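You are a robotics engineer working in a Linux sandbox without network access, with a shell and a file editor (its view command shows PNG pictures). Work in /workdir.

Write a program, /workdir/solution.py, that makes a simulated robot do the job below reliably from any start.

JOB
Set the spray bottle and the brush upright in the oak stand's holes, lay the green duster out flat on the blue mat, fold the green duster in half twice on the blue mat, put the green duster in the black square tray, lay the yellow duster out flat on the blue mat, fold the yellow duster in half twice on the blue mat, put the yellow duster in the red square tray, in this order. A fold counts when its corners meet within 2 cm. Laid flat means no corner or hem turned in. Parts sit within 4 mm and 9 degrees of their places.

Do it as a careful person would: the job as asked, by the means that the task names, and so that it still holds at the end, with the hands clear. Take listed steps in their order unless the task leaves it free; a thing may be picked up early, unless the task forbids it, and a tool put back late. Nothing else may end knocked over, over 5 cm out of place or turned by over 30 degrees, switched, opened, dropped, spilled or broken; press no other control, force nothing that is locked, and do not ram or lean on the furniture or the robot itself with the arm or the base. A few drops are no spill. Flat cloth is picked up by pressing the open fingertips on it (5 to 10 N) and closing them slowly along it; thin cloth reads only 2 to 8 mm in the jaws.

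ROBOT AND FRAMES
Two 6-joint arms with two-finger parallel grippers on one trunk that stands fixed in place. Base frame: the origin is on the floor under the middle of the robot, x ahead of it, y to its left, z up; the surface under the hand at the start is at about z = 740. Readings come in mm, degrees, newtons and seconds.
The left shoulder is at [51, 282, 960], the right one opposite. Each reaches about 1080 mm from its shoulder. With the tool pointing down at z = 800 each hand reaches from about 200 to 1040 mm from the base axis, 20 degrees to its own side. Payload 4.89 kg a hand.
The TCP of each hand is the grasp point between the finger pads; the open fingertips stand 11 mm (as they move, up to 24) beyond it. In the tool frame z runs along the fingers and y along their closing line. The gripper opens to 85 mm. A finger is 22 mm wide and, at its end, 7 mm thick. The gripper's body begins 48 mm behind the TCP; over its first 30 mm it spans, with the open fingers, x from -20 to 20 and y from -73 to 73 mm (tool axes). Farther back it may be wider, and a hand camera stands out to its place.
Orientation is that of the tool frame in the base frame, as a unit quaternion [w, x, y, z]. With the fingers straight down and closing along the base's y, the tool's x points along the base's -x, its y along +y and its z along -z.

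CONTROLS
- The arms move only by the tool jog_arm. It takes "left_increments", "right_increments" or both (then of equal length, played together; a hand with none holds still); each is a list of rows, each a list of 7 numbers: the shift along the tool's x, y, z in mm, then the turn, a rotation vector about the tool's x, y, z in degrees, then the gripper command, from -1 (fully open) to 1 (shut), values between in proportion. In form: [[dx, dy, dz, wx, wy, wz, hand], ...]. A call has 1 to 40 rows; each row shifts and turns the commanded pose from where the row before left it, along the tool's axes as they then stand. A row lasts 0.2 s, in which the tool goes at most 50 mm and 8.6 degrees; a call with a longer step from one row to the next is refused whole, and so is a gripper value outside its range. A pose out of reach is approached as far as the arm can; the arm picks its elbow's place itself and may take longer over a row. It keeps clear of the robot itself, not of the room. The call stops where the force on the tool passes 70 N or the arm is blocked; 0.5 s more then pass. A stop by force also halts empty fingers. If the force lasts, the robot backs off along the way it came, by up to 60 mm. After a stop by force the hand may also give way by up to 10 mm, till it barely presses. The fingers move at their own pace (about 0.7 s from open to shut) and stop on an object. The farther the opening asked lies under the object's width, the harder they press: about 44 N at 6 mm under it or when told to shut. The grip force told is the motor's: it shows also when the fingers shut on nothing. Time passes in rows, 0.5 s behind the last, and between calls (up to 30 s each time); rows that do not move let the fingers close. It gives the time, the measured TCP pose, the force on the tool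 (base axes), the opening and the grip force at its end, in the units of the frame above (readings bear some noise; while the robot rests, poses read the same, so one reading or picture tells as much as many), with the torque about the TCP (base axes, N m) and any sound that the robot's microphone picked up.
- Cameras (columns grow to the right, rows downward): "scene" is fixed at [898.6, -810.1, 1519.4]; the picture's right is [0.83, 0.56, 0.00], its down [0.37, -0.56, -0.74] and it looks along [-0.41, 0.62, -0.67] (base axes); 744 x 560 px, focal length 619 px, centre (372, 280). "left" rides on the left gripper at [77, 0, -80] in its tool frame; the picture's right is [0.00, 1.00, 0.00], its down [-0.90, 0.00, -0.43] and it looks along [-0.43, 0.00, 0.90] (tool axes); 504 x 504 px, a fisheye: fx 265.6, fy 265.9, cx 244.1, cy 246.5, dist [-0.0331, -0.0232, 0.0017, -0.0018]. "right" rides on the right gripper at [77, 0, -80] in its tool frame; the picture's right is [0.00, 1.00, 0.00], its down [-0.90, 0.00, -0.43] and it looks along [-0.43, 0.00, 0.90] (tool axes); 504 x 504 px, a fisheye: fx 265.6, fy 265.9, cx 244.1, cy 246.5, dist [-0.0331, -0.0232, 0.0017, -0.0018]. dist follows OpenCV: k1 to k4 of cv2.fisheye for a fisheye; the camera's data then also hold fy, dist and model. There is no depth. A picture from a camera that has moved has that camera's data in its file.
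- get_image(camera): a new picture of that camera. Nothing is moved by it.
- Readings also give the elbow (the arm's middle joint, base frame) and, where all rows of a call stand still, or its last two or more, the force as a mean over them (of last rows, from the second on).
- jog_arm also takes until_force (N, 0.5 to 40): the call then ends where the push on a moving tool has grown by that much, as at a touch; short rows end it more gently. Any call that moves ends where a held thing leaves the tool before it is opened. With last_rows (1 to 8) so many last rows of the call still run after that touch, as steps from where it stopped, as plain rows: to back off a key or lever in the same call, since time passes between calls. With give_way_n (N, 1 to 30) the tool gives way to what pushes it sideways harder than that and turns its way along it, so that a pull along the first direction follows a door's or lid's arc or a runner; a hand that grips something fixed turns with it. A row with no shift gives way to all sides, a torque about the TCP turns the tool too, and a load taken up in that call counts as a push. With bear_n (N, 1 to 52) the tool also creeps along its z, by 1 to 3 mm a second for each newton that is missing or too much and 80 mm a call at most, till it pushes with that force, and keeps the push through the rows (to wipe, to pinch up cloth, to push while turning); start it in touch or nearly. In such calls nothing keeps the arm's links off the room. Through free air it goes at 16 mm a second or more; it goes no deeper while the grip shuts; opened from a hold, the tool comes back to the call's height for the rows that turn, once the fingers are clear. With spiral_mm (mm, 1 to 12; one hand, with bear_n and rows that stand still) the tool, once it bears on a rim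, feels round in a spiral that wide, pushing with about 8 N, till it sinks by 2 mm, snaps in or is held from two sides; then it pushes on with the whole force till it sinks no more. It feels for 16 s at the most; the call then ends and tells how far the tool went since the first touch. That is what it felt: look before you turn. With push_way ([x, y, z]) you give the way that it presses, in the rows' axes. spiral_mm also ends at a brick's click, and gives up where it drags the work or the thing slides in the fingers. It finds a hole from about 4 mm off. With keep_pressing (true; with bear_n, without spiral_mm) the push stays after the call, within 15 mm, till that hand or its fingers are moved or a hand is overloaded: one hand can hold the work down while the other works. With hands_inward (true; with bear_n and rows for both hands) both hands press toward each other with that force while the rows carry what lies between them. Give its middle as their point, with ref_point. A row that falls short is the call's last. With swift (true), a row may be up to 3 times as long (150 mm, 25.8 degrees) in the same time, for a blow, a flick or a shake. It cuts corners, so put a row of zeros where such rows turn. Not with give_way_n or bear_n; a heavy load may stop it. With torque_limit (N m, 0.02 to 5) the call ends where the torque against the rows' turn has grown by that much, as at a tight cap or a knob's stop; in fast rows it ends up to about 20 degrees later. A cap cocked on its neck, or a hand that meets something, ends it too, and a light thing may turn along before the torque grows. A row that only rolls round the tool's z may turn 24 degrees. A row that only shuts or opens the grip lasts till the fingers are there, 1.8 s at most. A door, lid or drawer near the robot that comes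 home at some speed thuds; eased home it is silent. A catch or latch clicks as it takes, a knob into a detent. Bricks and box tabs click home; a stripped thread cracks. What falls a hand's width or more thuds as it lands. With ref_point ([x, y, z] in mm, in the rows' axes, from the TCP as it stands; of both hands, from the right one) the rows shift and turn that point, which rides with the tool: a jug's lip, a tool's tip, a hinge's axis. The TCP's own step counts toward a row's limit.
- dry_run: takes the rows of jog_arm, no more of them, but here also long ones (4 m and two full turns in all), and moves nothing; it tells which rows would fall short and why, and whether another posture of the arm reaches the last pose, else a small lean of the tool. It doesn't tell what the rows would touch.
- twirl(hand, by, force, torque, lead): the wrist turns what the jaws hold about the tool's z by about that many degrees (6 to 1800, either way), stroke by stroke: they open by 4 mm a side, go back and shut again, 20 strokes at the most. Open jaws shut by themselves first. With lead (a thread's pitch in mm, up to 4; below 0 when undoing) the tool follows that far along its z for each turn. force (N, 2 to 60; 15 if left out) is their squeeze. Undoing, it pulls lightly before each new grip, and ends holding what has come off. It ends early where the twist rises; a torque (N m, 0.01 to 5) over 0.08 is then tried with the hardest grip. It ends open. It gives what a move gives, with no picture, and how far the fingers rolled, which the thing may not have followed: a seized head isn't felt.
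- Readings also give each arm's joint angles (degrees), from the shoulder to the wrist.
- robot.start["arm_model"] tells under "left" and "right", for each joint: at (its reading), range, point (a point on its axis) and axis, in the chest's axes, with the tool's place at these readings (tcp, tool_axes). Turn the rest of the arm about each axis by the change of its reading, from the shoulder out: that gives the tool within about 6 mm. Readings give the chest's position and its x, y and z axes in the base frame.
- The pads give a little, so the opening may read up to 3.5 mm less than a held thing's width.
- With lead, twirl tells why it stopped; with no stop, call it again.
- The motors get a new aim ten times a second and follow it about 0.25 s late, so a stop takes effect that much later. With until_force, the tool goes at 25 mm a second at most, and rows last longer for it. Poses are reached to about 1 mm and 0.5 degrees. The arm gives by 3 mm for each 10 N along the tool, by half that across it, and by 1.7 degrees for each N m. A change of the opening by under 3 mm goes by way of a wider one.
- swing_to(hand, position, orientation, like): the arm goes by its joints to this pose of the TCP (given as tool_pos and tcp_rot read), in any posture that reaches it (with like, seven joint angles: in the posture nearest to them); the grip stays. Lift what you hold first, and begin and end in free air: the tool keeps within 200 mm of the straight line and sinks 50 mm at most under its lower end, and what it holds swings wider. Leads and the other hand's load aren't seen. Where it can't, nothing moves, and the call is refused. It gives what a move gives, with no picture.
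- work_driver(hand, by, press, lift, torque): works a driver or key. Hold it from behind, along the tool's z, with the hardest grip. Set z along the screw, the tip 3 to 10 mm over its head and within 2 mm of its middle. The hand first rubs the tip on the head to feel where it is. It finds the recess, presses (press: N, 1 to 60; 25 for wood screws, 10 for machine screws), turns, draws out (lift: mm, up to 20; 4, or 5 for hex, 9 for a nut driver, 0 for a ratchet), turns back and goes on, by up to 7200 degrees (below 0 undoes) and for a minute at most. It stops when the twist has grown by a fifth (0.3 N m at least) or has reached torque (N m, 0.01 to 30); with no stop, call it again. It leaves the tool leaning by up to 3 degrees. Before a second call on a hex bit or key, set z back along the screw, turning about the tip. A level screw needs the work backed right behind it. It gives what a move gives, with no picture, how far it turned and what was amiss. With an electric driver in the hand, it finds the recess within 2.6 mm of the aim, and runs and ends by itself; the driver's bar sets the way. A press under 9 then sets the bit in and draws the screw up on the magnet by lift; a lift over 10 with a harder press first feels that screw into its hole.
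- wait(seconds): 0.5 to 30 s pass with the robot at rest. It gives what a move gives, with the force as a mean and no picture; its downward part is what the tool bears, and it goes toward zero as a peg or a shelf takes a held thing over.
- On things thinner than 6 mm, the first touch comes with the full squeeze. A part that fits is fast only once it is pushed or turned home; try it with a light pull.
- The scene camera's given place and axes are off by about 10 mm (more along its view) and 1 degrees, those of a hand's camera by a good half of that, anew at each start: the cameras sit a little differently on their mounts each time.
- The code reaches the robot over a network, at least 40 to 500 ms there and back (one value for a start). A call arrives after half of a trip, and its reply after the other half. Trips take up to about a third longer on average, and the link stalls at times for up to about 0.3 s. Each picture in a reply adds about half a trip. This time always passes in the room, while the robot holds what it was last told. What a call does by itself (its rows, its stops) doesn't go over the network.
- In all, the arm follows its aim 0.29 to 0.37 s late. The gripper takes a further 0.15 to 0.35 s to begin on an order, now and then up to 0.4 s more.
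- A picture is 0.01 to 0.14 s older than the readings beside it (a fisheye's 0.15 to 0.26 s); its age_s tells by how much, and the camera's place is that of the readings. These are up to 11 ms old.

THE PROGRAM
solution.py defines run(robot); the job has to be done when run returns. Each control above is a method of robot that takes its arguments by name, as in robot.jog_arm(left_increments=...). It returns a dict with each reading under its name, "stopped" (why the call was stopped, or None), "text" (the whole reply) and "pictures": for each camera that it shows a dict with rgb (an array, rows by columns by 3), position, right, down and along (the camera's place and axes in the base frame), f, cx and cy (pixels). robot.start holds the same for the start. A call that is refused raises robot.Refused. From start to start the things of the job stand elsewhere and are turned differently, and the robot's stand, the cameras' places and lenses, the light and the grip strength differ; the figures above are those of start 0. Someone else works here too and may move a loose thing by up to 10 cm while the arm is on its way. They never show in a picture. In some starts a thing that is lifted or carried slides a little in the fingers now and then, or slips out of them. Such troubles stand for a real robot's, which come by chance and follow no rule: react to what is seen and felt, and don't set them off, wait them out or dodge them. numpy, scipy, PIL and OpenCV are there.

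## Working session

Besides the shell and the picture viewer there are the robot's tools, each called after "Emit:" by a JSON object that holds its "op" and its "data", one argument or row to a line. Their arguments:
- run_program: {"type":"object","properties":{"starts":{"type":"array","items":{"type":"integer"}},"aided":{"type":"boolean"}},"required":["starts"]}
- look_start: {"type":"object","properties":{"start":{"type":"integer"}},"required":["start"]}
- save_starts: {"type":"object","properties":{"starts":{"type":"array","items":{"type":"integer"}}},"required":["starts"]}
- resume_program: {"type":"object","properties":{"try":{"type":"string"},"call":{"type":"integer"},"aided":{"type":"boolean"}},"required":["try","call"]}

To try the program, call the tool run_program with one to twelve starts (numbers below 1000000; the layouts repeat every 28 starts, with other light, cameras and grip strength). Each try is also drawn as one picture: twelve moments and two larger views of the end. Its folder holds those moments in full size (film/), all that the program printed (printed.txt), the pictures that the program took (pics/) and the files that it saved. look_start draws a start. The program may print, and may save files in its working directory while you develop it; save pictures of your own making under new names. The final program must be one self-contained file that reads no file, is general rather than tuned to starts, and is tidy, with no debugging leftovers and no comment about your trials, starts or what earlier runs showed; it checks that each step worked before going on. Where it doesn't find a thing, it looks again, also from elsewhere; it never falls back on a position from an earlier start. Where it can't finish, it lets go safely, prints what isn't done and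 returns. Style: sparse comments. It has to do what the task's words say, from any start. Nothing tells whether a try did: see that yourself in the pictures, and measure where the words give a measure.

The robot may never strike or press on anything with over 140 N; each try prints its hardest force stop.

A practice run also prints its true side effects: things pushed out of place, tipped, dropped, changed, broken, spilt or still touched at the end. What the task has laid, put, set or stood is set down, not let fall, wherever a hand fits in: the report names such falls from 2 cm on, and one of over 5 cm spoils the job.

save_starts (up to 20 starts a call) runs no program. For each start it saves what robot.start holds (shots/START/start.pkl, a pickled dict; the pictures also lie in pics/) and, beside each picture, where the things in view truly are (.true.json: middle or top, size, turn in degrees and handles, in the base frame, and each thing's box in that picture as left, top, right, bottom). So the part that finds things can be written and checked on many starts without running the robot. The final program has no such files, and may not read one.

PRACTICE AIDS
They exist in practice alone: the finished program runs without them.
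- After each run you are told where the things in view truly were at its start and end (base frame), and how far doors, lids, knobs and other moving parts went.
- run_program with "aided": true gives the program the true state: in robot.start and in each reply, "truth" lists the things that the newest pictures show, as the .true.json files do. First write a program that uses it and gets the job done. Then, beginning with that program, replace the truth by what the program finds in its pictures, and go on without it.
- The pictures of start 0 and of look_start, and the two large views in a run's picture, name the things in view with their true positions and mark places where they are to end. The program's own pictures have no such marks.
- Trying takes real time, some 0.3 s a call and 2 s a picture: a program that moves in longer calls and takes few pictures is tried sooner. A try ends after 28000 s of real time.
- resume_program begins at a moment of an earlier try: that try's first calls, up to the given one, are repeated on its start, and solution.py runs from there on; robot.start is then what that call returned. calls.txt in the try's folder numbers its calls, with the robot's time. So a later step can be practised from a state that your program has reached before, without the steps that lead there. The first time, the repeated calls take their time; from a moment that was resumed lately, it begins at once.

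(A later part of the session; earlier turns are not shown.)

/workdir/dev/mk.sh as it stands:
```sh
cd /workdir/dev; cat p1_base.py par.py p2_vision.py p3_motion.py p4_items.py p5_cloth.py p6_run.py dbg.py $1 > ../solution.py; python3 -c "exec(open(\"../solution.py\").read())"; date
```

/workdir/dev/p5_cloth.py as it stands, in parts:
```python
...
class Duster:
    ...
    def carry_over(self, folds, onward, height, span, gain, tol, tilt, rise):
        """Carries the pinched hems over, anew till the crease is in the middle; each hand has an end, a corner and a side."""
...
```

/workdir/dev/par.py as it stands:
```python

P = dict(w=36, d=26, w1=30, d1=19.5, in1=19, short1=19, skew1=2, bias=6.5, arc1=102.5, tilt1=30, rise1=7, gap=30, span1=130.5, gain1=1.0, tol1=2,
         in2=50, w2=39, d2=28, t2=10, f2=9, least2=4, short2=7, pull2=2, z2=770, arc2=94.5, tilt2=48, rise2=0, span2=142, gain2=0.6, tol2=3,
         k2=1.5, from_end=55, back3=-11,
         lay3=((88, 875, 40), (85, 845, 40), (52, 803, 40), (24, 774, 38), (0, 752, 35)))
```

```bash
cd /workdir/dev && cat p3_motion.py p4_items.py
```

```text
# ------------------------------------------------------------------ motion

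class Blocked(Exception):
    pass


def way(p=None, R=None, width=None, rows=1):
    """A waypoint; None keeps what the hand has."""
    return p, R, width, rows


def within(hand, p, R, limit=STRETCH):
    """The nearest place toward the shoulder that the arm reaches."""
    p = np.array(p, float)
    while posture(hand, p, R)[0] > limit:
        p -= 2 * unit(p - 242 * R[:, 2] - [60, 420 * SIDE[hand], 960]) * [1, 1, 0.3]
    return p


class Arms:
    """Keeps each hand's commanded pose and turns waypoints into rows."""

    def __init__(self, robot):
        self.robot, self.state = robot, dict(robot.start)
        self.aim = {h: (*self.pose(h), 85.0) for h in HANDS}
        self.mount = {h: np.zeros(6) for h in HANDS}
        self.tint = {h: None for h in HANDS}

    def pose(self, hand):
        w, x, y, z = self.state[hand + "_tcp_rot"]
        return np.array(self.state[hand + "_tool_pos"], float), Rotation.from_quat([x, y, z, w]).as_matrix()

    def width(self, hand):
        return self.state[hand + "_grip_width"]

    def move(self, plans, step=48.0, **options):
        """Plays equally long lists of waypoints together; tells whether the call was stopped."""
        rows = {h: [] for h in plans}
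        for ways in zip(*plans.values()):
            legs, n = {}, 1
            for h, (p, R, w, least) in zip(plans, ways):
                p0, R0, w0 = self.aim[h]
                R, w = R0 if R is None else R, w0 if w is None else w
                p = p0 if p is None else within(h, p, R, STRETCH + 12)
                self.aim[h] = p, R, w
                legs[h] = (p - p0, R0, rotvec(R0.T @ R), w0, w)
                n = max(n, least, int(np.ceil(max(dist(p, p0) / step, np.linalg.norm(legs[h][2]) / 8.4))))
            for h, (shift, R0, spin, w0, w) in legs.items():
                for i in range(n):
                    grip = np.clip(1 - 2 * (w0 + (w - w0) * (i + 1) / n) / 85, -1, 1)
                    rows[h].append(np.r_[shift @ R0 @ turn(spin * i / n) / n, spin / n, grip].tolist())
        stopped = None
        for first in range(0, len(rows[h]), 40):
            reply = self.robot.jog_arm(**{h + "_increments": r[first:first + 40] for h, r in rows.items()}, **options)
            self.state.update(reply)
            stopped = reply["stopped"]
            if stopped:
                break
        for h in plans:
            (p, R), (p0, R0, w) = self.pose(h), self.aim[h]
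            if not stopped and not options and dist(p, p0) > 30:
                stopped = f"the {h} hand fell short"
            strayed = np.linalg.norm(rotvec(R.T @ R0)) > (2 if options else 0.7)
            self.aim[h] = (p if stopped or options else p + np.clip(p0 - p, -2, 2), R if strayed else R0, w)
        if stopped and not options:
            raise Blocked(stopped)
        return stopped

    def go(self, hand, p=None, R=None, width=None, rows=1, **options):
        return self.move({hand: [way(p, R, width, rows)]}, **options)

    def settle(self, goals):
        """Trims the hands' level positions to a fraction of a millimetre."""
        for _ in range(4):
            misses = {h: at(p[:2] - self.pose(h)[0][:2], 0) for h, p in goals.items()}
            plans = {h: [way(self.aim[h][0] + m), way()] for h, m in misses.items() if np.linalg.norm(m) > 0.45}
            if not plans:
                break
            self.move(plans)

    def look(self, hand):
        reply = self.robot.get_image(camera=hand)
        self.state.update(reply)
        view = View(reply["pictures"][hand], self.mount[hand], self.tint[hand])
        view.hide(*self.pose(hand), min(self.width(hand), 85))
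        return view

    def look_from(self, hand, lens, yaw=0.0, pitch=0.0, width=None):
        """Takes a picture with the lens at that place, or as near to it as the arm reaches."""
        R = lean(down(yaw), toward(yaw), pitch)
        self.move({hand: [way(within(hand, lens - R @ LENS, R), R, width), way(rows=2)]})
        return self.look(hand)

    def rise(self, hands, z):
        low = [h for h in hands if self.aim[h][0][2] < z - 5]
        if low:
            self.move({h: [way(at(self.aim[h][0], z))] for h in low})

    def park(self, *hands):
        away = [h for h in hands if dist(self.aim[h][0], PARK[h]) > 20]
        self.rise(away, 890)
        if away:
            self.move({h: [way(PARK[h], down(), 85)] for h in away})


# ------------------------------------------------------------ the work place

class Bench:
    """Where the mat, the trays and the stand are; the cameras' mounts are found together with the mat."""

    def __init__(self, arms):
        self.arms, self.stand, self.trays = arms, None, {}
        arms.park("right")
        for lens in ([600, 80, 1120], [720, -60, 1120], [720, 220, 1120], [500, 80, 1200]):
            first = arms.look_from("left", lens)
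            rim = mat_rim(first)
            if len(rim) > 100:
                break
        else:
            raise Unfinished("the blue mat was not found")
        middle = np.array(cv2.minAreaRect(np.float32(first.hit(rim, MAT)))[0])
        views = {"left": [first], "right": []}
        for shift in (0, 30):
            for h in HANDS:
                s = SIDE[h]
                arms.park(*set(HANDS) - {h})
                for dx, dy, z, yaw, pitch in ((-120, 60, 1080, 0, 0), (-60, 60, 960, -90, 0), (-60, -30, 1020, 70, -15)):
                    views[h].append(arms.look_from(h, at(middle + [dx, (dy + shift) * s], z + shift), yaw * s, pitch))
            fit = calibrate(views)
            if fit:
                break
        else:
            raise Unfinished("the cameras could not be calibrated on the mat")
        arms.mount, self.mat, self.half = fit[:3]
        arms.tint = {h: np.median([v.tint for v in views[h]], 0) for h in HANDS}
        fronts = [table_front(v, self.mat - [self.half[0], 0]) for h in HANDS for v in views[h]]
        log('FRONT', np.array(fronts), self.mat - self.half)  #D
        if np.isnan(fronts).all():
            raise Unfinished("the table's front edge was not found")
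        self.front = float(np.nanmedian(fronts))

    def survey(self):
        """Views of the table to the right of the mat, from ever other places."""
        self.arms.park("left")
        self.arms.rise(["right"], 900)
        for dx, dy, z in ((-130, -430, 1130), (0, -480, 1100), (-150, -300, 1100), (-200, -560, 1080), (40, -280, 1060)):
            view = self.arms.look_from("right", at(self.mat + [dx, dy], z))
            for colour in TRAYS.values():
                self.trays[colour] = self.trays.get(colour) or find_tray(view, colour, self.mat + [0, -380], 400, self.front)
            yield view

    def off_trays(self, p):
        """The distance from each known tray's rim, negative inside."""
        return {colour: box_distance(local(p[:2], *tray), 85, 85) for colour, tray in self.trays.items() if tray}


# ------------------------------------------------------- bottle and brush

def hole_place(stand, item):
    return stand[0] + toward(stand[1]) * item["hole"]


def room(p, R, width, posts, held=0.0):
    """The gripper's least distance from upright things, each given as place and top."""
    points = p + np.vstack(gripper_parts(width)) @ R.T
    gaps = [60.0]
    for xy, top in posts:
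        gaps.append(np.maximum(np.linalg.norm(points[:, :2] - xy, axis=1) - 16, points[:, 2] - top).min())
        if held:
            gaps.append(max(dist(p[:2], xy) - 32, p[2] - held - top))
    return min(gaps)


def best_grasp(xy, z, hover, width, pitch, posts):
    """Worth and orientation of the best grasp with that pitch."""
    outward = heading(xy - [60, -420])
    best = (-1e9, down())
    for yaw in outward + np.arange(-100, 101, 10):
        R = lean(down(yaw), toward(yaw), pitch)
        over = max(posture("right", at(xy, h), R)[0] for h in (z, hover)) - STRETCH
        worth = min(room(at(xy, z), R, width, posts), 18) - abs(yaw - outward) / 25 - 2 * max(over, 0)
        best = max(best, (worth, R), key=lambda b: b[0])
    return best


class Hold:
    """Watches a gripped item: how far it has slid down, by its stripes between the fingers."""

    def __init__(self, arms, item):
        self.arms, self.item = arms, item
        self.width, self.slide = arms.width("right"), 0.0
        self.first = self.stripes(arms.look("right"), np.zeros(1))[0]

    def stripes(self, view, slides):
        p = self.arms.pose("right")[0]
        front = unit(view.pos[:2] - p[:2])
        heights = np.arange(self.item["height"] - 55, self.item["height"], 0.5) - self.item["grip"]
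        lines = [p + at(front * 12 + perp(front) * s, 0) + (heights - slides[:, None])[..., None] * UP for s in (-2, 0, 2)]
        shades = np.log(view.sample(np.array(lines)).mean(0) + 0.05).reshape(len(slides), -1)
        shades -= shades.mean(1, keepdims=True)
        return shades / (np.linalg.norm(shades, axis=1, keepdims=True) + 1e-9)

    def check(self):
        view, slides = self.arms.look("right"), np.arange(0.0, 55.0)
        likeness = self.stripes(view, slides) @ self.first
        if likeness.max() > 0.6:
            self.slide = slides[np.argmax(likeness)]
        log('HOLD', self.slide, round(float(likeness.max()), 2), self.arms.width("right"))  #D
        return view

    def lost(self):
        return self.arms.width("right") < 8

    def firm(self):
        return self.slide < 12 and abs(self.arms.width("right") - self.width) < 3

    def foot(self):
        return self.arms.pose("right")[0][2] - self.item["grip"] - self.slide


def leg(a, b, step):
    """Poses from one pose to another, at most a step apart."""
    (p, R), (q, Q) = a, b
    n = max(1, int(np.ceil(dist(p, q) / step)))
    return [(p + (q - p) * t, R @ turn(rotvec(R.T @ Q) * t)) for t in np.arange(1, n + 1) / n]


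class Seating:
    """Sets the bottle and the brush into the stand with the right hand."""

    def __init__(self, arms, bench):
        self.arms, self.bench = arms, bench
        self.stand, self.spots, self.done = None, {}, []

    def spot(self, view, name, near, reach):
        item = ITEMS[name]
        for c in find_tops(view, item, near, reach, TABLE + item["top"]):
            behind = view.pos[:2] + (c - view.pos[:2]) * (view.pos[2] - STAND_TOP) / (view.pos[2] - TABLE - item["top"])
            if name == "brush" and min(dist(behind, hole_place(self.stand, i)) for i in ITEMS.values()) < 14:
                continue
            if self.off_stand(c) > 0:
                return c
        return None

    def off_stand(self, p):
        return box_distance(local(p[:2], *self.stand), 55, 30)

    def on_bare_table(self, p):
        return min([self.off_stand(p), *self.bench.off_trays(p).values()]) > 20

    def find(self, name):
        middle, names = self.bench.mat + [0, -400], [n for n in ITEMS if n not in self.done]
        self.stand, self.spots, self.bench.trays = None, {}, {}
        for view in self.bench.survey():
            self.stand = self.stand or find_stand(view, middle, 380)
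            for n in names:
                if self.stand and self.spots.get(n) is None:
                    self.spots[n] = self.spot(view, n, middle, 380)
            if self.stand and all(self.spots[n] is not None for n in names):
                break
        if not self.stand or self.spots[name] is None:
            raise Unfinished(f"the {name if self.stand else 'oak stand'} was not found")

    def posts(self, name):
        spots = {**self.spots, **{n: hole_place(self.stand, ITEMS[n]) for n in self.done}}
        return [(xy, HOLE_FLOOR + ITEMS[n]["height"]) for n, xy in spots.items() if n != name and xy is not None]

    def plan(self, name):
        item, posts = ITEMS[name], self.posts(name)
        z, best = TABLE + item["grip"], (-1e9,)
        for pitch in (0, 6, 12, 18, 24):
            pick = best_grasp(self.spots[name], z, TABLE + item["height"] + 36, 2 * item["body"] + 22, pitch, posts)
            put = best_grasp(hole_place(self.stand, item), z + 8, z + 48, 2 * item["body"] + 14, pitch, posts)
            best = max(best, (min(pick[0], put[0]) - pitch / 3, pick[1], pitch), key=lambda b: b[0])
        return best[1:]

    def pick(self, name):
        """Grasps the item; gives the pitch of the grasp."""
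        arms, item = self.arms, ITEMS[name]
        opening, hover = 2 * item["body"] + 22, TABLE + item["height"] + 36
        view = arms.look_from("right", at(self.spots[name] - [20, 0], 985))
        for close in (False, True, True, True):
            seen = self.spot(view, name, self.spots[name], 130)
            if seen is None:
                return None
            moved, self.spots[name] = dist(seen, self.spots[name]), seen
            if close and moved < 4:
                break
            R, pitch = self.plan(name)
            arms.move({"right": [way(at(seen, max(hover, 880)), R, opening), way(at(seen, hover)), way(rows=2)]})
            view = arms.look("right")
        else:
            return None
        goal = arms.aim["right"][0] * [1, 1, 0] + UP * (TABLE + item["grip"])
        if arms.go("right", goal, step=15, until_force=5):
            return None
        arms.settle({"right": (goal[:2] + seen) / 2})
        arms.move({"right": [way(width=2 * item["body"] - 2, rows=4), way(width=0), way(rows=1)]})
        return pitch if arms.width("right") > item["body"] else None

    def route(self, name, pitch):
        """Poses a short way apart: low over the table, so that nothing can fall far, then up beside the stand."""
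        item, posts = ITEMS[name], self.posts(name)
        (p0, R0, _), hole = self.arms.aim["right"], hole_place(self.stand, item)
        low, hover, high = (z + item["grip"] for z in (TRAY_RIM + 5, STAND_TOP + 12, TABLE + 115))
        R = best_grasp(hole, HOLE_FLOOR + item["grip"], hover, 2 * item["body"] + 14, pitch, posts)[1]
        corner = np.min([p0[:2], hole, self.bench.mat - [190, 560]], 0)

        def cost(marks):
            total = 0
            for a, b in zip(marks, marks[1:]):
                poses = leg(a, b, 18)
                for p, Q in poses:
                    foot = p[2] - item["grip"]
                    gap = min(room(p, Q, 32, posts, item["grip"]), max(self.off_stand(p) - 16, foot - STAND_TOP))
                    risk = 3 * max(12 - gap, 0) + 2 * max(posture("right", p, Q)[0] - STRETCH, 0) + max(0, *(corner - p[:2])) / 4
                    risk += (foot - TRAY_RIM) / 10 + 4 * (not self.on_bare_table(p))
                    total += (1 + risk) * dist(a[0], b[0]) / len(poses)
            return total

        ring = [hole + toward(a) * r for a in np.arange(0, 360, 30) + self.stand[1] for r in (60, 75, 95, 115)]
        ends = [[(at(s, low), R), (at(s, hover), R), (at(hole, hover), R)] for s in ring if 28 < self.off_stand(s) < 48]
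        ends = sorted(ends, key=lambda e: cost(e) + dist(e[0][0], p0))[:4]
        vias = [xy + toward(a) * r for xy, _ in posts + [self.stand] for r in (65, 100) for a in range(0, 360, 30)]
        routes = [[(at(p0, high), R0), (at(hole, high), R), (at(hole, hover), R)]]
        for end in ends:
            routes.append([(at(p0, low), R0)] + end)
            routes += [[(at(p0, low), R0), (at(v, low), R0 @ turn(rotvec(R0.T @ R) / 2))] + end for v in vias]
        marks = min(([(p0, R0)] + r for r in routes), key=cost)
        return [pose for a, b in zip(marks, marks[1:]) for pose in leg(a, b, 60 if b[0][2] == low else 35)]

    def set_down(self, hold):
        self.arms.go("right", self.arms.aim["right"][0] - UP * (hold.foot() - TABLE + 8), step=5, until_force=4)

    def carry(self, hold, poses):
        """Goes pose by pose, as much higher as the item has slid; a poorly held item is set down."""
        for p, R in poses:
            try:
                self.arms.move({"right": [way(p + UP * hold.slide, R, rows=3), way(rows=1)]}, step=25)
            except Blocked as e:
                log('BLOCKED', e)  #D
                self.arms.go("right", rows=3)
            slide, view = hold.slide, hold.check()
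            if hold.lost():
                return None
            if not hold.firm() and self.on_bare_table(self.arms.pose("right")[0]):
                return self.set_down(hold)
            if hold.slide > slide + 3:
                self.arms.go("right", self.arms.aim["right"][0] + UP * (hold.slide - slide), rows=3)
                view = hold.check()
        return view

    def insert(self, name, pitch):
        arms, item = self.arms, ITEMS[name]
        hold, poses = Hold(arms, item), self.route(name, pitch)
        back = poses[::-1]
        for _ in range(4):
            view = self.carry(hold, poses)
            if view is None:
                return
            self.stand = find_stand(view, self.stand[0], 170) or self.stand
            hole, (p, R) = hole_place(self.stand, item), poses[-1]
            if dist(hole, p[:2]) > 8:
                R = best_grasp(hole, HOLE_FLOOR + item["grip"], p[2], 2 * item["body"] + 14, pitch, self.posts(name))[1]
                poses = leg(poses[-1], (at(hole, p[2]), R), 35)
                continue
            arms.settle({"right": hole})
            arms.go("right", arms.aim["right"][0] - UP * (hold.foot() - HOLE_FLOOR + 12), step=5, until_force=5)
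            hold.check()
            if hold.foot() > HOLE_FLOOR + 8:
                arms.go("right", rows=4, bear_n=10, spiral_mm=6, push_way=(-UP @ R).tolist())
                hold.check()
            if hold.lost() or hold.foot() < STAND_TOP - 10:
                return
            poses = [(at(hole, p[2]), R)]
        free = next(i for i, (p, _) in enumerate(back) if self.on_bare_table(p) or i == len(back) - 1)
        if self.carry(hold, back[:free + 1]):
            self.set_down(hold)

    def seated(self, name):
        """Looks from beside the stand whether the top is where a seated item's would be."""
        item = ITEMS[name]
        side = toward(180 + wrap(self.stand[1] - 90, 180))
        for shift in (side * 70, -side * 55):
            view = self.arms.look_from("right", at(hole_place(self.stand, item) + shift, 990))
            self.stand = find_stand(view, self.stand[0], 170) or self.stand
            hole = hole_place(self.stand, item)
            if any(dist(c, hole) < 5.5 for c in find_tops(view, item, hole, 50, HOLE_FLOOR + item["top"])):
                return True
        return False

    def seat(self, name):
        arms = self.arms
        for _ in range(6):
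            self.find(name)
            pitch = self.pick(name)
            if pitch is not None:
                self.insert(name, pitch)
            arms.move({"right": [way(width=2 * ITEMS[name]["body"] + 14, rows=3), way(rows=2)]})
            arms.rise(["right"], 890)
            arms.go("right", width=85)
            if pitch is not None and self.seated(name):
                self.done.append(name)
                self.bench.stand = self.stand
                return
        raise Unfinished(f"the {name} did not go into its hole")
```

```bash
cd /workdir/dev && cat p5_cloth.py p6_run.py
```

```text
# ------------------------------------------------------------------ dusters

OVERHANG = 36.0
VIEWS = {1: (750, 240), 2: (758, 195, "right")}  # by folds: the cloth's level, the lens over it, the hand


def jaws(hand, along):
    """Fingers down and closing along that line, the camera on the hand's outer or near side."""
    liked = -45 * SIDE[hand]
    return down(liked + wrap(heading(along) - 90 - liked, 180))


def by_tips(t, R, width=0.0):
    """The TCP's place when the fingertips' lowest edge is at t."""
    return t - R[:, 2] * tip(width) + UP * 11 * abs(R[2, 0])


def reaching(hand, t, R, width=None, rows=1):
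    """A waypoint for the fingertips, leaning outward where the arm is too short."""
    for a in range(0, 46, 2):
        Q = lean(R, unit(t[:2] - [60, 420 * SIDE[hand]]), a)
        if posture(hand, by_tips(t, Q), Q)[0] < STRETCH:
            break
    return way(by_tips(t, Q), Q, width, rows)


def slanted(t, yaw, tilt, width, rows=1):
    """A waypoint for a hand that slants along a heading, its lower fingertip at t."""
    R = lean(down(yaw + 90), toward(yaw), tilt)
    across, gap = R[:, 1] * np.sign(R[2, 1]), max(width, 8)
    return way(t + across * gap / 2 - R[:, 2] * tip(gap), R, width, rows)


class Duster:
    """Lays out, folds and stows one duster."""

    def __init__(self, arms, bench, colour):
        self.arms, self.bench, self.colour, self.tray = arms, bench, colour, TRAYS[colour]
        self.place = bench.mat + [0, 330]
        self.taken = {}
        self.doubted = np.zeros(2)
        self.chance = np.random.default_rng(0)

    def leaning(self, hand, R, tips):
        """The least lean about the closing line that gets the fingertips to those places, and what is still amiss."""
        def strain(p, Q):
            stretch, wrist = posture(hand, p, Q)
            wall = self.bench.mat[1] + WALL
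            return max(stretch - STRETCH - 6, wrist[1] + 90 - wall, (p + Q @ LENS)[1] + 55 - wall, 0.0)

        options = [lean(R, unit(R[:2, 0]), a) for a in sorted(range(-35, 36, 5), key=abs)]
        strains = [max(strain(by_tips(t, Q), Q) for t in tips) for Q in options]
        return options[int(np.argmin(strains))], min(strains)

    def tips(self, hand):
        p, R = self.arms.pose(hand)
        return p - by_tips(np.zeros(3), R)

    def see(self, z=745.0, height=265.0, hand=None):
        arms, mat = self.arms, self.bench.mat
        tries = [(None, 0), (None, 0), (None, 70), (None, 140), (mat + [0, 250], 170), (None, 70), (mat - [0, 300], 170), (None, 70)]
        for where, extra in tries:
            x, y = self.place if where is None else where
            y = min(y, mat[1] + WALL - 230)
            eye = hand or ("left" if y > mat[1] - 180 else "right")
            for pitch in range(0, 41, 4):
                lens = at([x - (height + extra) * np.tan(np.radians(pitch + 7)), y], z + height + extra)
                R = lean(down(), toward(0), pitch)
                if posture(eye, lens - R @ LENS, R)[0] < STRETCH:
                    break
            arms.park(*set(HANDS) - {eye})
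            arms.rise([eye], 860)
            sheet = find_sheet(arms.look_from(eye, lens, 0, pitch, 85), self.colour, [x, y], 420, z)
            if sheet:
                centred, self.place = dist(sheet.middle, self.place) < 70, sheet.middle
                if sheet.whole and (centred or extra) and where is None:
                    return sheet
        raise Unfinished(f"the {self.colour} duster was not found")

    def was_moved(self, sheet, view, p, z):
        """A close view may differ by the cloth's height alone, so each place is doubted only once."""
        if dist(sheet.middle, self.doubted) < 6 or not sheet.has_left(view, self.colour, p, z):
            return False
        log('MOVED')  #D
        self.doubted = sheet.middle
        return True

    def scoop(self, sheet, edges, width=P['w'], depth=P['d'], z=746.0, tilt=0.0, force=7, least=2.0):
        """Pinches up hems, each given by a point and the way into the cloth. The inner finger stays put."""
        arms, high, low = self.arms, {}, {}
        arms.park(*set(HANDS) - set(edges))
        for h, (p, d) in edges.items():
            c = p + d * (depth - width / 2)
            R, _ = self.leaning(h, lean(jaws(h, d), d, tilt), [at(c, z + 45), at(c, z), at(p + d * depth, z)])
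            over = by_tips(at(c, z + 60), R, width)
            high[h] = [way(at((over + arms.aim[h][0]) / 2, max(arms.aim[h][0][2] - 30, over[2] + 30)), R, width),
                       way(over), way(rows=2)]
            low[h] = by_tips(at(c, z + 12), R, width)
        arms.move(high)
        for h, (p, d) in edges.items():
            view = arms.look(h)
            if self.was_moved(sheet, view, p - d * 15, z):
                return False
            close = find_sheet(view, self.colour, p, 110, z)
            shift = np.clip((close.hem(p, d)[0] - sheet.hem(p, d)[0]) @ d, -5, 5) if close else 0
            log('HEM', h, round(shift, 1))  #D
            low[h] += at(d * shift, 0)
        arms.move({h: [way(p, rows=4), way()] for h, p in low.items()})
        arms.settle(low)
        arms.move({h: [way(rows=8)] for h in edges}, bear_n=force)
        arms.move({h: [way(arms.aim[h][0] + at(d * (width / 2 - 2), 0), width=0, rows=6), way(rows=3)]
                   for h, (_, d) in edges.items()}, bear_n=force)
        self.taken = {h: (self.tips(h), arms.aim[h][1], -d) for h, (_, d) in edges.items()}
        log('PINCH', [arms.width(h) for h in edges])  #D
        if min(arms.width(h) for h in edges) < least:
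            self.release({h: -d for h, (_, d) in edges.items()})
            return False
        return True

    def release(self, ways, gap=14.0, lift=70.0):
        """Opens by one finger only, the one that lies in the given direction, then lifts clear."""
        plans = {}
        for h, d in ways.items():
            t, R, width = self.tips(h) + at(d * gap / 2, 0), self.arms.aim[h][1], self.arms.width(h) + gap
            plans[h] = [reaching(h, t + at(d * on, up), R, width, rows) for on, up, rows in ((0, 0, 4), (6, 25, 3), (6, lift, 3))]
            plans[h].append(way(plans[h][-1][0] + UP * 30, width=85, rows=4))
        self.arms.move(plans)
        self.taken = {}

    def recover(self):
        """After a stopped move, whichever hand still has the duster lays it down."""
        arms = self.arms
        holding = [h for h in HANDS if arms.aim[h][2] + 1 < arms.width(h) < 30 and arms.aim[h][2] < 9][:1]
        for h in set(HANDS) - set(holding):
            arms.go(h, width=max(arms.width(h), 30), rows=3)
            arms.park(h)
        for h in holding:
            if h in self.taken:
                (t, R, outward), now = self.taken[h], self.tips(h)
                top = at((t + now) / 2, max(now[2], t[2] + min(dist(t, now) / 2, 100)))
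                arms.move({h: [reaching(h, top, R), reaching(h, t + UP * 8, R)]}, step=20)
                self.release({h: outward})
            else:
                self.trail(h)

    # laying out

    def can_pinch(self, p):
        """Tells whether the fingers find level ground and room there."""
        bench = self.bench
        rims = [abs(d) if colour == self.tray else d for colour, d in bench.off_trays(p).items()]
        return p[0] > bench.front + 24 and min(rims + [60]) > 32 and (not bench.stand or dist(p, bench.stand[0]) > 120)

    def ends(self, sheet, right, left, inward):
        along = unit(left - right)
        return {"left": sheet.hem(left - along * 22, inward), "right": sheet.hem(right + along * 22, inward)}

    def out_of_reach(self, edges):
        return max(self.leaning(h, jaws(h, d), [at(p, 790), at(p + d * 26, 746)])[1] for h, (p, d) in edges.items()) > 0

    def long_side(self, sheet):
        """Two pinches on a straight side of the outline, best one between two square corners."""
        corners, found = sheet.polygon(), []
        steps = np.roll(corners, -1, 0) - corners
        skew = [abs(wrap(heading(b) - heading(a) - 90)) for a, b in zip(np.roll(steps, 1, 0), steps)]
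        for i, (p, step) in enumerate(zip(corners, steps)):
            length, along = np.linalg.norm(step), unit(step)
            if length < 185 or abs(along[1]) < 0.72:
                continue
            for slide in {0, max(length - 260, 0)}:
                right, left = sorted((p + along * slide, p + along * min(slide + 260, length)), key=lambda q: q[1])
                edges = self.ends(sheet, right, left, perp(along))
                if all(self.can_pinch(q + d * 8) for q, d in edges.values()) and not self.out_of_reach(edges):
                    flaw = abs(length - 255) / 2 + skew[i] + skew[(i + 1) % len(skew)] + self.chance.normal(0, 20)
                    found.append((flaw, edges))
        return min(found, key=lambda f: f[0])[1] if found else None

    def draw_near(self, sheet):
        """The left hand draws the duster by its near hem to where both hands reach it."""
        mat, (right, left) = self.bench.mat, sheet.near
        hem, inward = (right + left) / 2, -perp(unit(left - right))
        if not self.scoop(sheet, {"left": sheet.hem(hem, inward)}):
            return
        start, R, _ = self.taken.pop("left")
        goal = np.array([mat[0] - 165, hem[1] - min(0.3 * (hem[0] - mat[0] + 190), max(hem[1] - mat[1] - 290, 0))])
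        marks = [start + at(-inward * 20, 15), at(goal + [25, 0], 765), at(goal, 753)]
        self.place = goal + [110, 0]
        self.arms.move({"left": [way(by_tips(t, Q), Q) for t, Q in zip(marks, (R, down(-90), down(-90)))]}, step=20)
        self.release({"left": toward(180)})

    def spread(self, sheet, edges, farther=0.0):
        """Lifts the duster by two corners till it hangs, and lays it away from the robot onto the mat."""
        arms, mat = self.arms, self.bench.mat
        if not self.scoop(sheet, edges):
            return
        t, R = ({h: self.taken[h][i] for h in HANDS} for i in (0, 1))
        half, edge = dist(t["left"], t["right"]) / 2 - 1, mat[0] - self.bench.half[0]
        hem = np.array([np.clip(600, edge + 14, edge + 45), mat[1] - np.clip(mat[1] / 4, -18, 18)])
        sway = unit(hem - (t["left"] + t["right"])[:2] / 2)[1]

        def over_mat(h, dx, z):
            return reaching(h, at(hem + [dx + farther * (dx + 75) / 300, SIDE[h] * half], z), down(-90 * SIDE[h]))

        arms.move({h: [way(by_tips(t[h] + [2, -SIDE[h], 40], R[h]), rows=4)] for h in HANDS})
        self.taken, self.place = {}, hem + [125 + farther / 2, 0]
        arms.move({h: [way(by_tips(t[h] + [30, sway * dy - SIDE[h], dz], R[h])) for dy, dz in ((60, 150), (140, 250))]
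                   + [over_mat(h, -75, 990), way(rows=4)] for h in HANDS}, step=25)
        arms.move({h: [over_mat(h, dx, z) for dx, z in ((-55, 964), (10, 941), (125, 848), (193, 780), (224, 754))]
                   + [way(rows=2)] for h in HANDS}, step=15)
        self.release({h: toward(0) for h in HANDS})

    def trail(self, hand):
        """Lets the duster hang from one hand and trails it slantwise across the mat."""
        arms, d = self.arms, toward(56 * SIDE[hand])
        start = self.bench.mat + [70 - self.bench.half[0], -140 * SIDE[hand]]
        R, t = jaws(hand, d), self.tips(hand)
        self.taken, self.place = {}, start + d * 180
        arms.move({hand: [reaching(hand, at(t, max(t[2], 900)), arms.aim[hand][1]), reaching(hand, at((t[:2] + start) / 2, 1080), R),
                          reaching(hand, at(start - d * 40, 1110), R), way(rows=5)]}, step=30)
        marks = ((-30, 1070), (40, 1020), (200, 870), (300, 780), (335, 756))
        arms.move({hand: [reaching(hand, at(start + d * s, z), R) for s, z in marks] + [way(rows=2)]}, step=20)
        self.release({hand: d})

    def shake_out(self, sheet):
        """Takes the duster up by one of its points, or else by its middle."""
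        spots = [(dist(p, sheet.centre), p, sheet.inward(p)) for p in sheet.polygon()]
        spots += [(-100, (p + sheet.centre * k) / (1 + k), unit(sheet.centre - p)) for p in sheet.rim[::40] for k in (0, 1, 9)]
        spots = [(worth + self.chance.normal(0, 30), p, d) for worth, p, d in spots if self.can_pinch(p + d * 10)]
        if not spots:
            raise Unfinished(f"the {self.colour} duster lies where it cannot be pinched")
        _, p, d = max(spots, key=lambda s: s[0])
        hand = min(HANDS, key=lambda h: posture(h, at(p, 770), down())[0])
        if self.scoop(sheet, {hand: (p, d)}, 40, 30, 750, force=8):
            self.trail(hand)

    def is_flat(self, sheet):
        return sheet.sides.min() > 246 and sheet.dent < 12.5 and sheet.blunt < 25 and sheet.area > 63500

    def is_placed(self, sheet):
        offsets = sheet.corners - self.bench.mat
        return (box_distance(offsets, *self.bench.half).max() < -3 and abs(sheet.yaw) < 10
                and sheet.corners[:, 0].max() < max(925, self.bench.mat[0] + 80))

    def lay_flat(self):
        spreads, widest = 0, 0
        for _ in range(P.get("tries", 30)):
            sheet = self.see()
            note("sheet", self.colour, sheet)  #D
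            flat = self.is_flat(sheet)
            if flat and self.is_placed(sheet) and (-10 < sheet.shear < 2 or spreads > 2):
                return sheet
            spreads, widest = (0 if sheet.area > widest + 4000 else spreads + 1), max(widest, sheet.area)
            right, left = sheet.near
            edges = self.ends(sheet, right, left, -perp(unit(left - right)))
            usual = (232 < dist(right, left) < 275 and sheet.area > 41000 and abs(unit(left - right)[1]) > 0.72
                     and all(self.can_pinch(p + d * 8) for p, d in edges.values()))
            edges = edges if usual else self.long_side(sheet)
            try:
                if not edges or spreads > (7 if flat else 3 if usual else 1):
                    spreads, widest = 0, 0
                    self.shake_out(sheet)
                elif self.out_of_reach(edges):
                    self.draw_near(sheet)
                else:
                    self.spread(sheet, edges, 0 if usual else 80)
            except Blocked as e:
                log('BLOCKED', e)  #D
                self.recover()
        raise Unfinished(f"the {self.colour} duster does not lie flat")

    # folding

    def crease(self, hand, corner, onward, outward):
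        """How far the lower hem has slid beside a hand that holds the upper one, and the crease's distance from it."""
        chart = Chart(self.arms.look(hand), corner - onward * 60, 130, 746)
        rim = np.vstack([np.zeros((0, 2))] + chart.shapes(tidy(chart.mask(self.colour), 2, 4)))
        ahead, inside = (rim - corner) @ onward, (corner - rim) @ outward
        hem, back = ahead[(inside < 22) & (abs(ahead) < 40)], ahead[(abs(inside - 20) < 8) & (ahead < -85)]
        if not (len(hem) and len(back)):
            return 0.0, np.inf
        return np.percentile(hem, 95), np.percentile(hem, 95) - np.median(back[back < back.min() + 7])

    def carry_over(self, folds, onward, height, span, gain, tol, tilt, rise):
        """Carries the pinched hems over, anew till the crease is in the middle; each hand has an end, a corner and a side."""
        arms = self.arms

        def reached(h, t, R):
            for a in range(0, 46, 2):
                Q = lean(R, unit(t[:2] - [60, 420 * SIDE[h]]), a)
                if posture(h, by_tips(t, Q), Q)[0] < STRETCH + 4:
                    break
            return by_tips(t, Q), Q

        def arc(h, angles):
            start, R, _ = self.taken[h]
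            start, end = start + at(onward * slid[h], 0), folds[h][0] + at(onward * (slid[h] - P['k2'] * extra), 0)
            return [way(*reached(h, start + (end - start) * (1 - np.cos(a)) / 2 + UP * (height - extra) * np.sin(a),
                                 R @ turn(rotvec(R.T @ jaws(h, onward)) * min(1, a / 2)))) for a in np.radians(angles)]

        slid, extra, first = dict.fromkeys(folds, 0.0), 0.0, 12
        for attempt in range(5):
            arms.move({h: arc(h, np.arange(first, 181, 12)) + [way(rows=2)] for h in folds})
            slides, lengths = zip(*[self.crease(h, corner, onward, outward) for h, (_, corner, outward) in folds.items()])
            miss = span - np.mean(lengths)
            log('CREASE', f'e{extra:.1f}', np.round(slides).astype(int), np.round(span - np.array(lengths), 1))  #D
            lost = abs(miss) > 13 or np.ptp(lengths) > 13
            lost = lost or P.get('loop')  #D
            if not lost and abs(miss) < tol + attempt:
                break
            if lost or attempt == 4:
                arms.move({h: arc(h, np.arange(168, 0, -12)) + arc(h, [4]) for h in folds})
                self.release({h: -onward for h in folds})
                return
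            arms.move({h: arc(h, np.arange(168, 59, -12)) for h in folds})
            slid, extra, first = dict(zip(folds, slides)), max(extra + miss * gain / (1 + attempt / 2), -5), 60
        plans, gap = {}, P['gap']
        for h in folds:
            end = self.tips(h) + UP * rise
            for a in np.arange(tilt, -1, -2.0):
                R = lean(jaws(h, onward), -onward, a)
                if posture(h, by_tips(end, R), R)[0] < STRETCH + 4:
                    break
            t = end + at(onward * gap / 2, gap * np.sin(np.radians(a)) / 2 + 3)
            plans[h] = [way(*reached(h, end, R), rows=4)] + [way(*reached(h, t + at(onward * on, up), R), arms.width(h) + gap, rows)
                                                             for on, up, rows in ((0, 0, 5), (15, 25, 3), (15, 70, 2))] + [way(width=70, rows=3)]
        arms.move(plans)
        if len(folds) == 2: both(arms, 'out2')  #D
        self.taken = {}

    def fold_first(self, sheet):
        c = sheet.corners
        far, near = unit(c[2] - c[1]), unit(c[3] - c[0])
        edges = {"left": sheet.hem(c[2] - far * P['in1'], perp(far)), "right": sheet.hem(c[1] + far * P['in1'], perp(far))}
        if not self.scoop(sheet, edges, P['w1'], P['d1']):
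            return
        half = dist(self.tips("left"), self.tips("right")) / 2
        middle = (c[0] + c[3]) / 2 - near * min(P['bias'], P['bias'] + 1 - sheet.shear)
        short = {h: P['short1'] + SIDE[h] * P['skew1'] + (self.tips(h)[:2] - c[1]) @ perp(far) for h in HANDS}
        folds = {h: (at(middle + near * SIDE[h] * half - perp(near) * short[h], 762), corner, near * SIDE[h])
                 for h, corner in zip(HANDS, (c[3], c[0]))}
        self.carry_over(folds, perp(near), P['arc1'], P['span1'], P['gain1'], P['tol1'], P['tilt1'], P['rise1'])
        self.place = (c[0] + c[3]) / 2 - perp(near) * 62

    def fold_second(self, sheet):
        c = sheet.corners
        along = unit(c[1] - c[2])
        edges = {"left": sheet.hem(c[3] + perp(along) * P['in2'], along)}
        if not self.scoop(sheet, edges, P['w2'], P['d2'], 750, P['t2'], P['f2'], P['least2']):
            return
        t = self.tips("left")[:2]
        end = t + along * (2 * (sheet.centre - t) @ along - P['short2']) - perp(along) * P['pull2']
        self.carry_over({"left": (at(end, P['z2']), c[0], -perp(along))}, along, P['arc2'], P['span2'], P['gain2'], P['tol2'], P['tilt2'], P['rise2'])
        self.place = sheet.centre + along * 62

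    # stowing

    def find_tray(self):
        bench = self.bench
        bench.trays[self.tray] = None
        for _ in bench.survey():
            if bench.trays[self.tray]:
                near = bench.trays[self.tray][0]
                view = self.arms.look_from("right", at(near - [25, 0], 1000))
                bench.trays[self.tray] = find_tray(view, self.tray, near, 220, bench.front)
            if bench.trays[self.tray]:
                return
        raise Unfinished(f"the {self.tray} tray was not found")

    def push_out(self, sheet, by):
        """Pushes the packet from behind, toward the table's front edge."""
        arms, R, y = self.arms, down(), sheet.centre[1]
        start, end = sheet.rim[:, 0].max() + 22, sheet.corners[1:3, 0].mean() + 11 - by

        def fingers(x, z):
            return way(by_tips(at([x, y], z), R, 80), R, 80)

        arms.move({"right": [fingers(start, 860), fingers(start, 815), way(rows=2)]})
        if self.was_moved(sheet, arms.look("right"), sheet.corners[1], 758):
            return
        arms.move({"right": [fingers(start, 772), way(rows=2)]})
        if not arms.move({"right": [fingers(start, MAT + 4)]}, step=5, until_force=5):
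            arms.move({"right": [fingers(start, MAT + 4), fingers(end, MAT + 4), fingers(end + 12, MAT + 8)]}, step=8)
            self.place = sheet.centre - [by, 0]

    def clamp(self, held):
        """Grips all four hems from above and below, where they stand out over the table's edge."""
        arms = self.arms

        def path(*marks):
            return {"right": [slanted(at(held + [dx, 0], z), 0, 45, width, rows) for dx, z, width, rows in marks]}

        arms.move(path((-50, 850, 85, 1), (-50, 716, 85, 5), (-3, 718, 85, 5), (-1, 738, 45, 4), (0, 744, 14, 5), (0, 744, 0, 5)))
        log('PINCH', [arms.width("right")])  #D
        if arms.width("right") > 6:
            return True
        arms.move(path((-3, 730, 60, 4), (-50, 716, 85, 4)))
        return False

    def stow(self, sheet):
        """Takes the packet by its hems at the table's edge and trails it into the tray, folded edge first."""
        arms, front, tray = self.arms, self.bench.front, self.bench.trays[self.tray]
        depth, back = sheet.sides[::2].mean(), sheet.corners[1:3, 0].mean()
        if back - depth > front - OVERHANG + 7:
            return self.push_out(sheet, back - depth - front + OVERHANG)
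        held = np.array([front - 12, sheet.corners[0][1] + P['from_end']])
        if not self.clamp(held):
            return
        middle = np.array([back - depth / 2, sheet.centre[1]]) - held
        plan = [slanted(at(held + [dx, 0], z), 0, 45, 0) for dx, z in ((6, 775), (35, 825), (80, 875))]
        for last in (False, False, True):
            inward = toward(tray[1])
            goal = tray[0] - inward * (middle[0] + P['back3']) - perp(inward) * middle[1]
            path = [slanted(at(goal + inward * d, z), tray[1], tilt, 0) for d, z, tilt in P['lay3']]
            arms.move({"right": plan + path[:1] + [way(rows=2)]}, step=15)
            seen, plan = find_tray(arms.look("right"), self.tray, tray[0], 260, front, self.colour), []
            log('TRAY', tray, seen)  #D
            if last or not seen or not 8 < dist(seen[0], tray[0]) < 125:
                break
            tray = seen
        self.place, self.bench.trays[self.tray] = tray[0], tray
        arms.move({"right": path[1:] + [way(rows=2)]}, step=15)
        marks = ((0, 752, 35, 4), (-20, 765, 35, 4), (-30, 802, 35, 3), (-30, 862, 85, 4))
        arms.move({"right": [slanted(at(goal + inward * d, z), tray[1], 35, width, rows) for d, z, width, rows in marks]})

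    # the whole course

    def is_folded(self, sheet, folds):
        """A layer whose corner misses by much makes the outline that much longer."""
        ends, edges = sheet.sides[::2], sheet.sides[1::2]
        if folds == 1:
            return 110 < ends.min() and ends.max() < 140 and edges.min() > 242 and 31000 < sheet.area < 35500 and abs(sheet.yaw) < 30
        offset = sheet.centre - self.bench.mat
        return 105 < sheet.sides.min() and sheet.sides.max() < 150 and 15000 < sheet.area < 19800 and -150 < offset[1] and abs(sheet.yaw) < 25

    def is_stowed(self, sheet):
        tray = self.bench.trays.get(self.tray)
        return tray and box_distance(local(sheet.rim, *tray), 85, 85).max() < 6 and 15000 < sheet.area < 22000

    def finish(self):
        """Looks after every step, and goes on from the state that the duster is really in."""
        folds, sheet = 0, None
        for _ in range(20):
            try:
                if folds == 0:
                    self.fold_first(self.lay_flat())
                elif folds == 1:
                    self.fold_second(sheet)
                else:
                    self.stow(sheet)
            except Blocked as e:
                log('BLOCKED', e)  #D
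                self.recover()
            was = folds  #D
            if folds == 1:
                self.find_tray()
            for folds in {0: (1, 0), 1: (2, 1, 0), 2: (2, 0)}[folds]:
                if folds:
                    sheet = self.see(*VIEWS[folds])
                    note('stow' if self.is_stowed(sheet) else 'pushed' if was == 2 else f'fold{folds}', self.colour, sheet)  #D
                    if folds == 2 and P.get('oblique') and (was == 1 and self.is_folded(sheet, 2) or self.is_stowed(sheet)): above(self.arms, sheet.corners[0], self.colour[0] + (' tray' if was == 2 else ' mat'), sheet.yaw, was == 2)  #D
                    if folds == 2 and self.is_stowed(sheet):
                        return
                    if self.is_folded(sheet, folds):
                        break
        raise Unfinished(f"the {self.colour} duster did not get folded and stowed")
# ----------------------------------------------------------------- the job

def withdraw(arms):
    """Sets down whatever a hand still holds, and takes both hands clear."""
    for hand in HANDS:
        try:
            if arms.aim[hand][2] + 1.5 < arms.width(hand):
                arms.go(hand, at(arms.aim[hand][0], TABLE + 26), step=5, until_force=4)
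                arms.go(hand, width=min(arms.width(hand) + 20, 85), rows=4)
            arms.park(hand)
        except (Blocked, arms.robot.Refused) as trouble:
            print(f"The {hand} hand could not be taken clear: {trouble}")


def run(robot):
    robot = Spy(robot); setup(robot)  #D
    arms = Arms(robot)
    to_do = [f"set the {name} in the stand" for name in ITEMS]
    to_do += [f"lay out and fold the {colour} duster and put it in the {tray} tray" for colour, tray in TRAYS.items()]
    try:
        bench = Bench(arms)
        seating = Seating(arms, bench)
        for name in ITEMS:
            if P.get('skip'): break  #D
            seating.seat(name)
            to_do.pop(0)
        for colour in TRAYS:
            if P.get('items'): break  #D
            Duster(arms, bench, colour).finish()
            to_do.pop(0)
    except (Unfinished, Blocked, robot.Refused) as trouble:
        log('FAIL', trouble)  #D
        print(f"Stopped: {trouble}. Not done: {'; '.join(to_do)}.")
    withdraw(arms)
```

```bash
cd /workdir/dev && python3 - <<'E'
import re
s=open('p5_cloth.py').read()
s=s.replace("def carry_over(self, folds, onward, height, span, gain, tol, tilt, rise):","def carry_over(self, folds, onward, height, span, gain, tol, tilt, rise, shorten):")
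s=s.replace("(slid[h] - P['k2'] * extra)","(slid[h] - shorten * extra)")
s=s.replace("P['tilt1'], P['rise1'])","P['tilt1'], P['rise1'], P['k1'])").replace("P['tilt2'], P['rise2'])","P['tilt2'], P['rise2'], P['k2'])")
open('p5_cloth.py','w').write(s)
p=open('par.py').read()
p=p.replace("k2=1.5,","k1=1.5, k2=1.2,").replace("short2=7","short2=1").replace("span2=142","span2=139")
open('par.py','w').write(p)
E
cat > m_x.py <<'E'

def setup(robot): P.update(oblique=2, skip=1)
E
cat o2.py; sh mk.sh m_x.py
```

```text
from sheets import *
import json
exec(open('obl.py').read().split('for d in')[0].split('import json')[1])
S=160; ims=[]
for d in sorted(glob.glob('/workdir/runs/' + sys.argv[1]),key=lambda d:int(d.split('start')[1])):
    if not os.path.exists(d+'/log.txt'): continue
    row=[]; c1=None
    def add(im,t):
        im=Image.fromarray(im); D=ImageDraw.Draw(im)
        for i in range(0,S,25): D.line((i,S-4,i,S),fill='black'); D.line((0,i,4,i),fill='black')
        D.text((6,2),d.split('start')[1]+' '+t,fill=(255,0,255)); row.append(im)
    top=lambda v,c,z: boost(Chart(v,c,32,z,64/S).rgb[:S,:S]).transpose(1,0,2)[::-1,::-1].copy()
    for n,l in entries(d,'NOTE sheet|SHOT out2|TOP|OBL'):
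        if l.startswith('NOTE'): c1=np.array(eval(re.search(r' c (\[\[.*?\]\])', l).group(1))); continue
        v=load(d,n)
        if l.startswith('SHOT'):
            h=v.meta['hand']; add(top(v,c1[3 if h=='left' else 0]+[10,-8*SIDE[h]],748),'f1 '+h); continue
        c=np.array(json.loads(l[l.index('[['):]))[0]
        if l[0]=='T': add(top(v,c+10,756),l[4:l.index('[[')])
        elif 'tray' in l:
            o=at(c+6,757); z=unit(o-v.pos); x=unit(np.cross(z,UP)); y=np.cross(z,x); m=np.linspace(-32,32,S)
            add(boost(v.sample(o+m[None,:,None]*x+m[:,None,None]*y)),'')
    ims+=row+[Image.new('RGB',(S,S))]*(-len(row)%5)
tile(ims,10)
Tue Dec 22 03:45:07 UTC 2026
```

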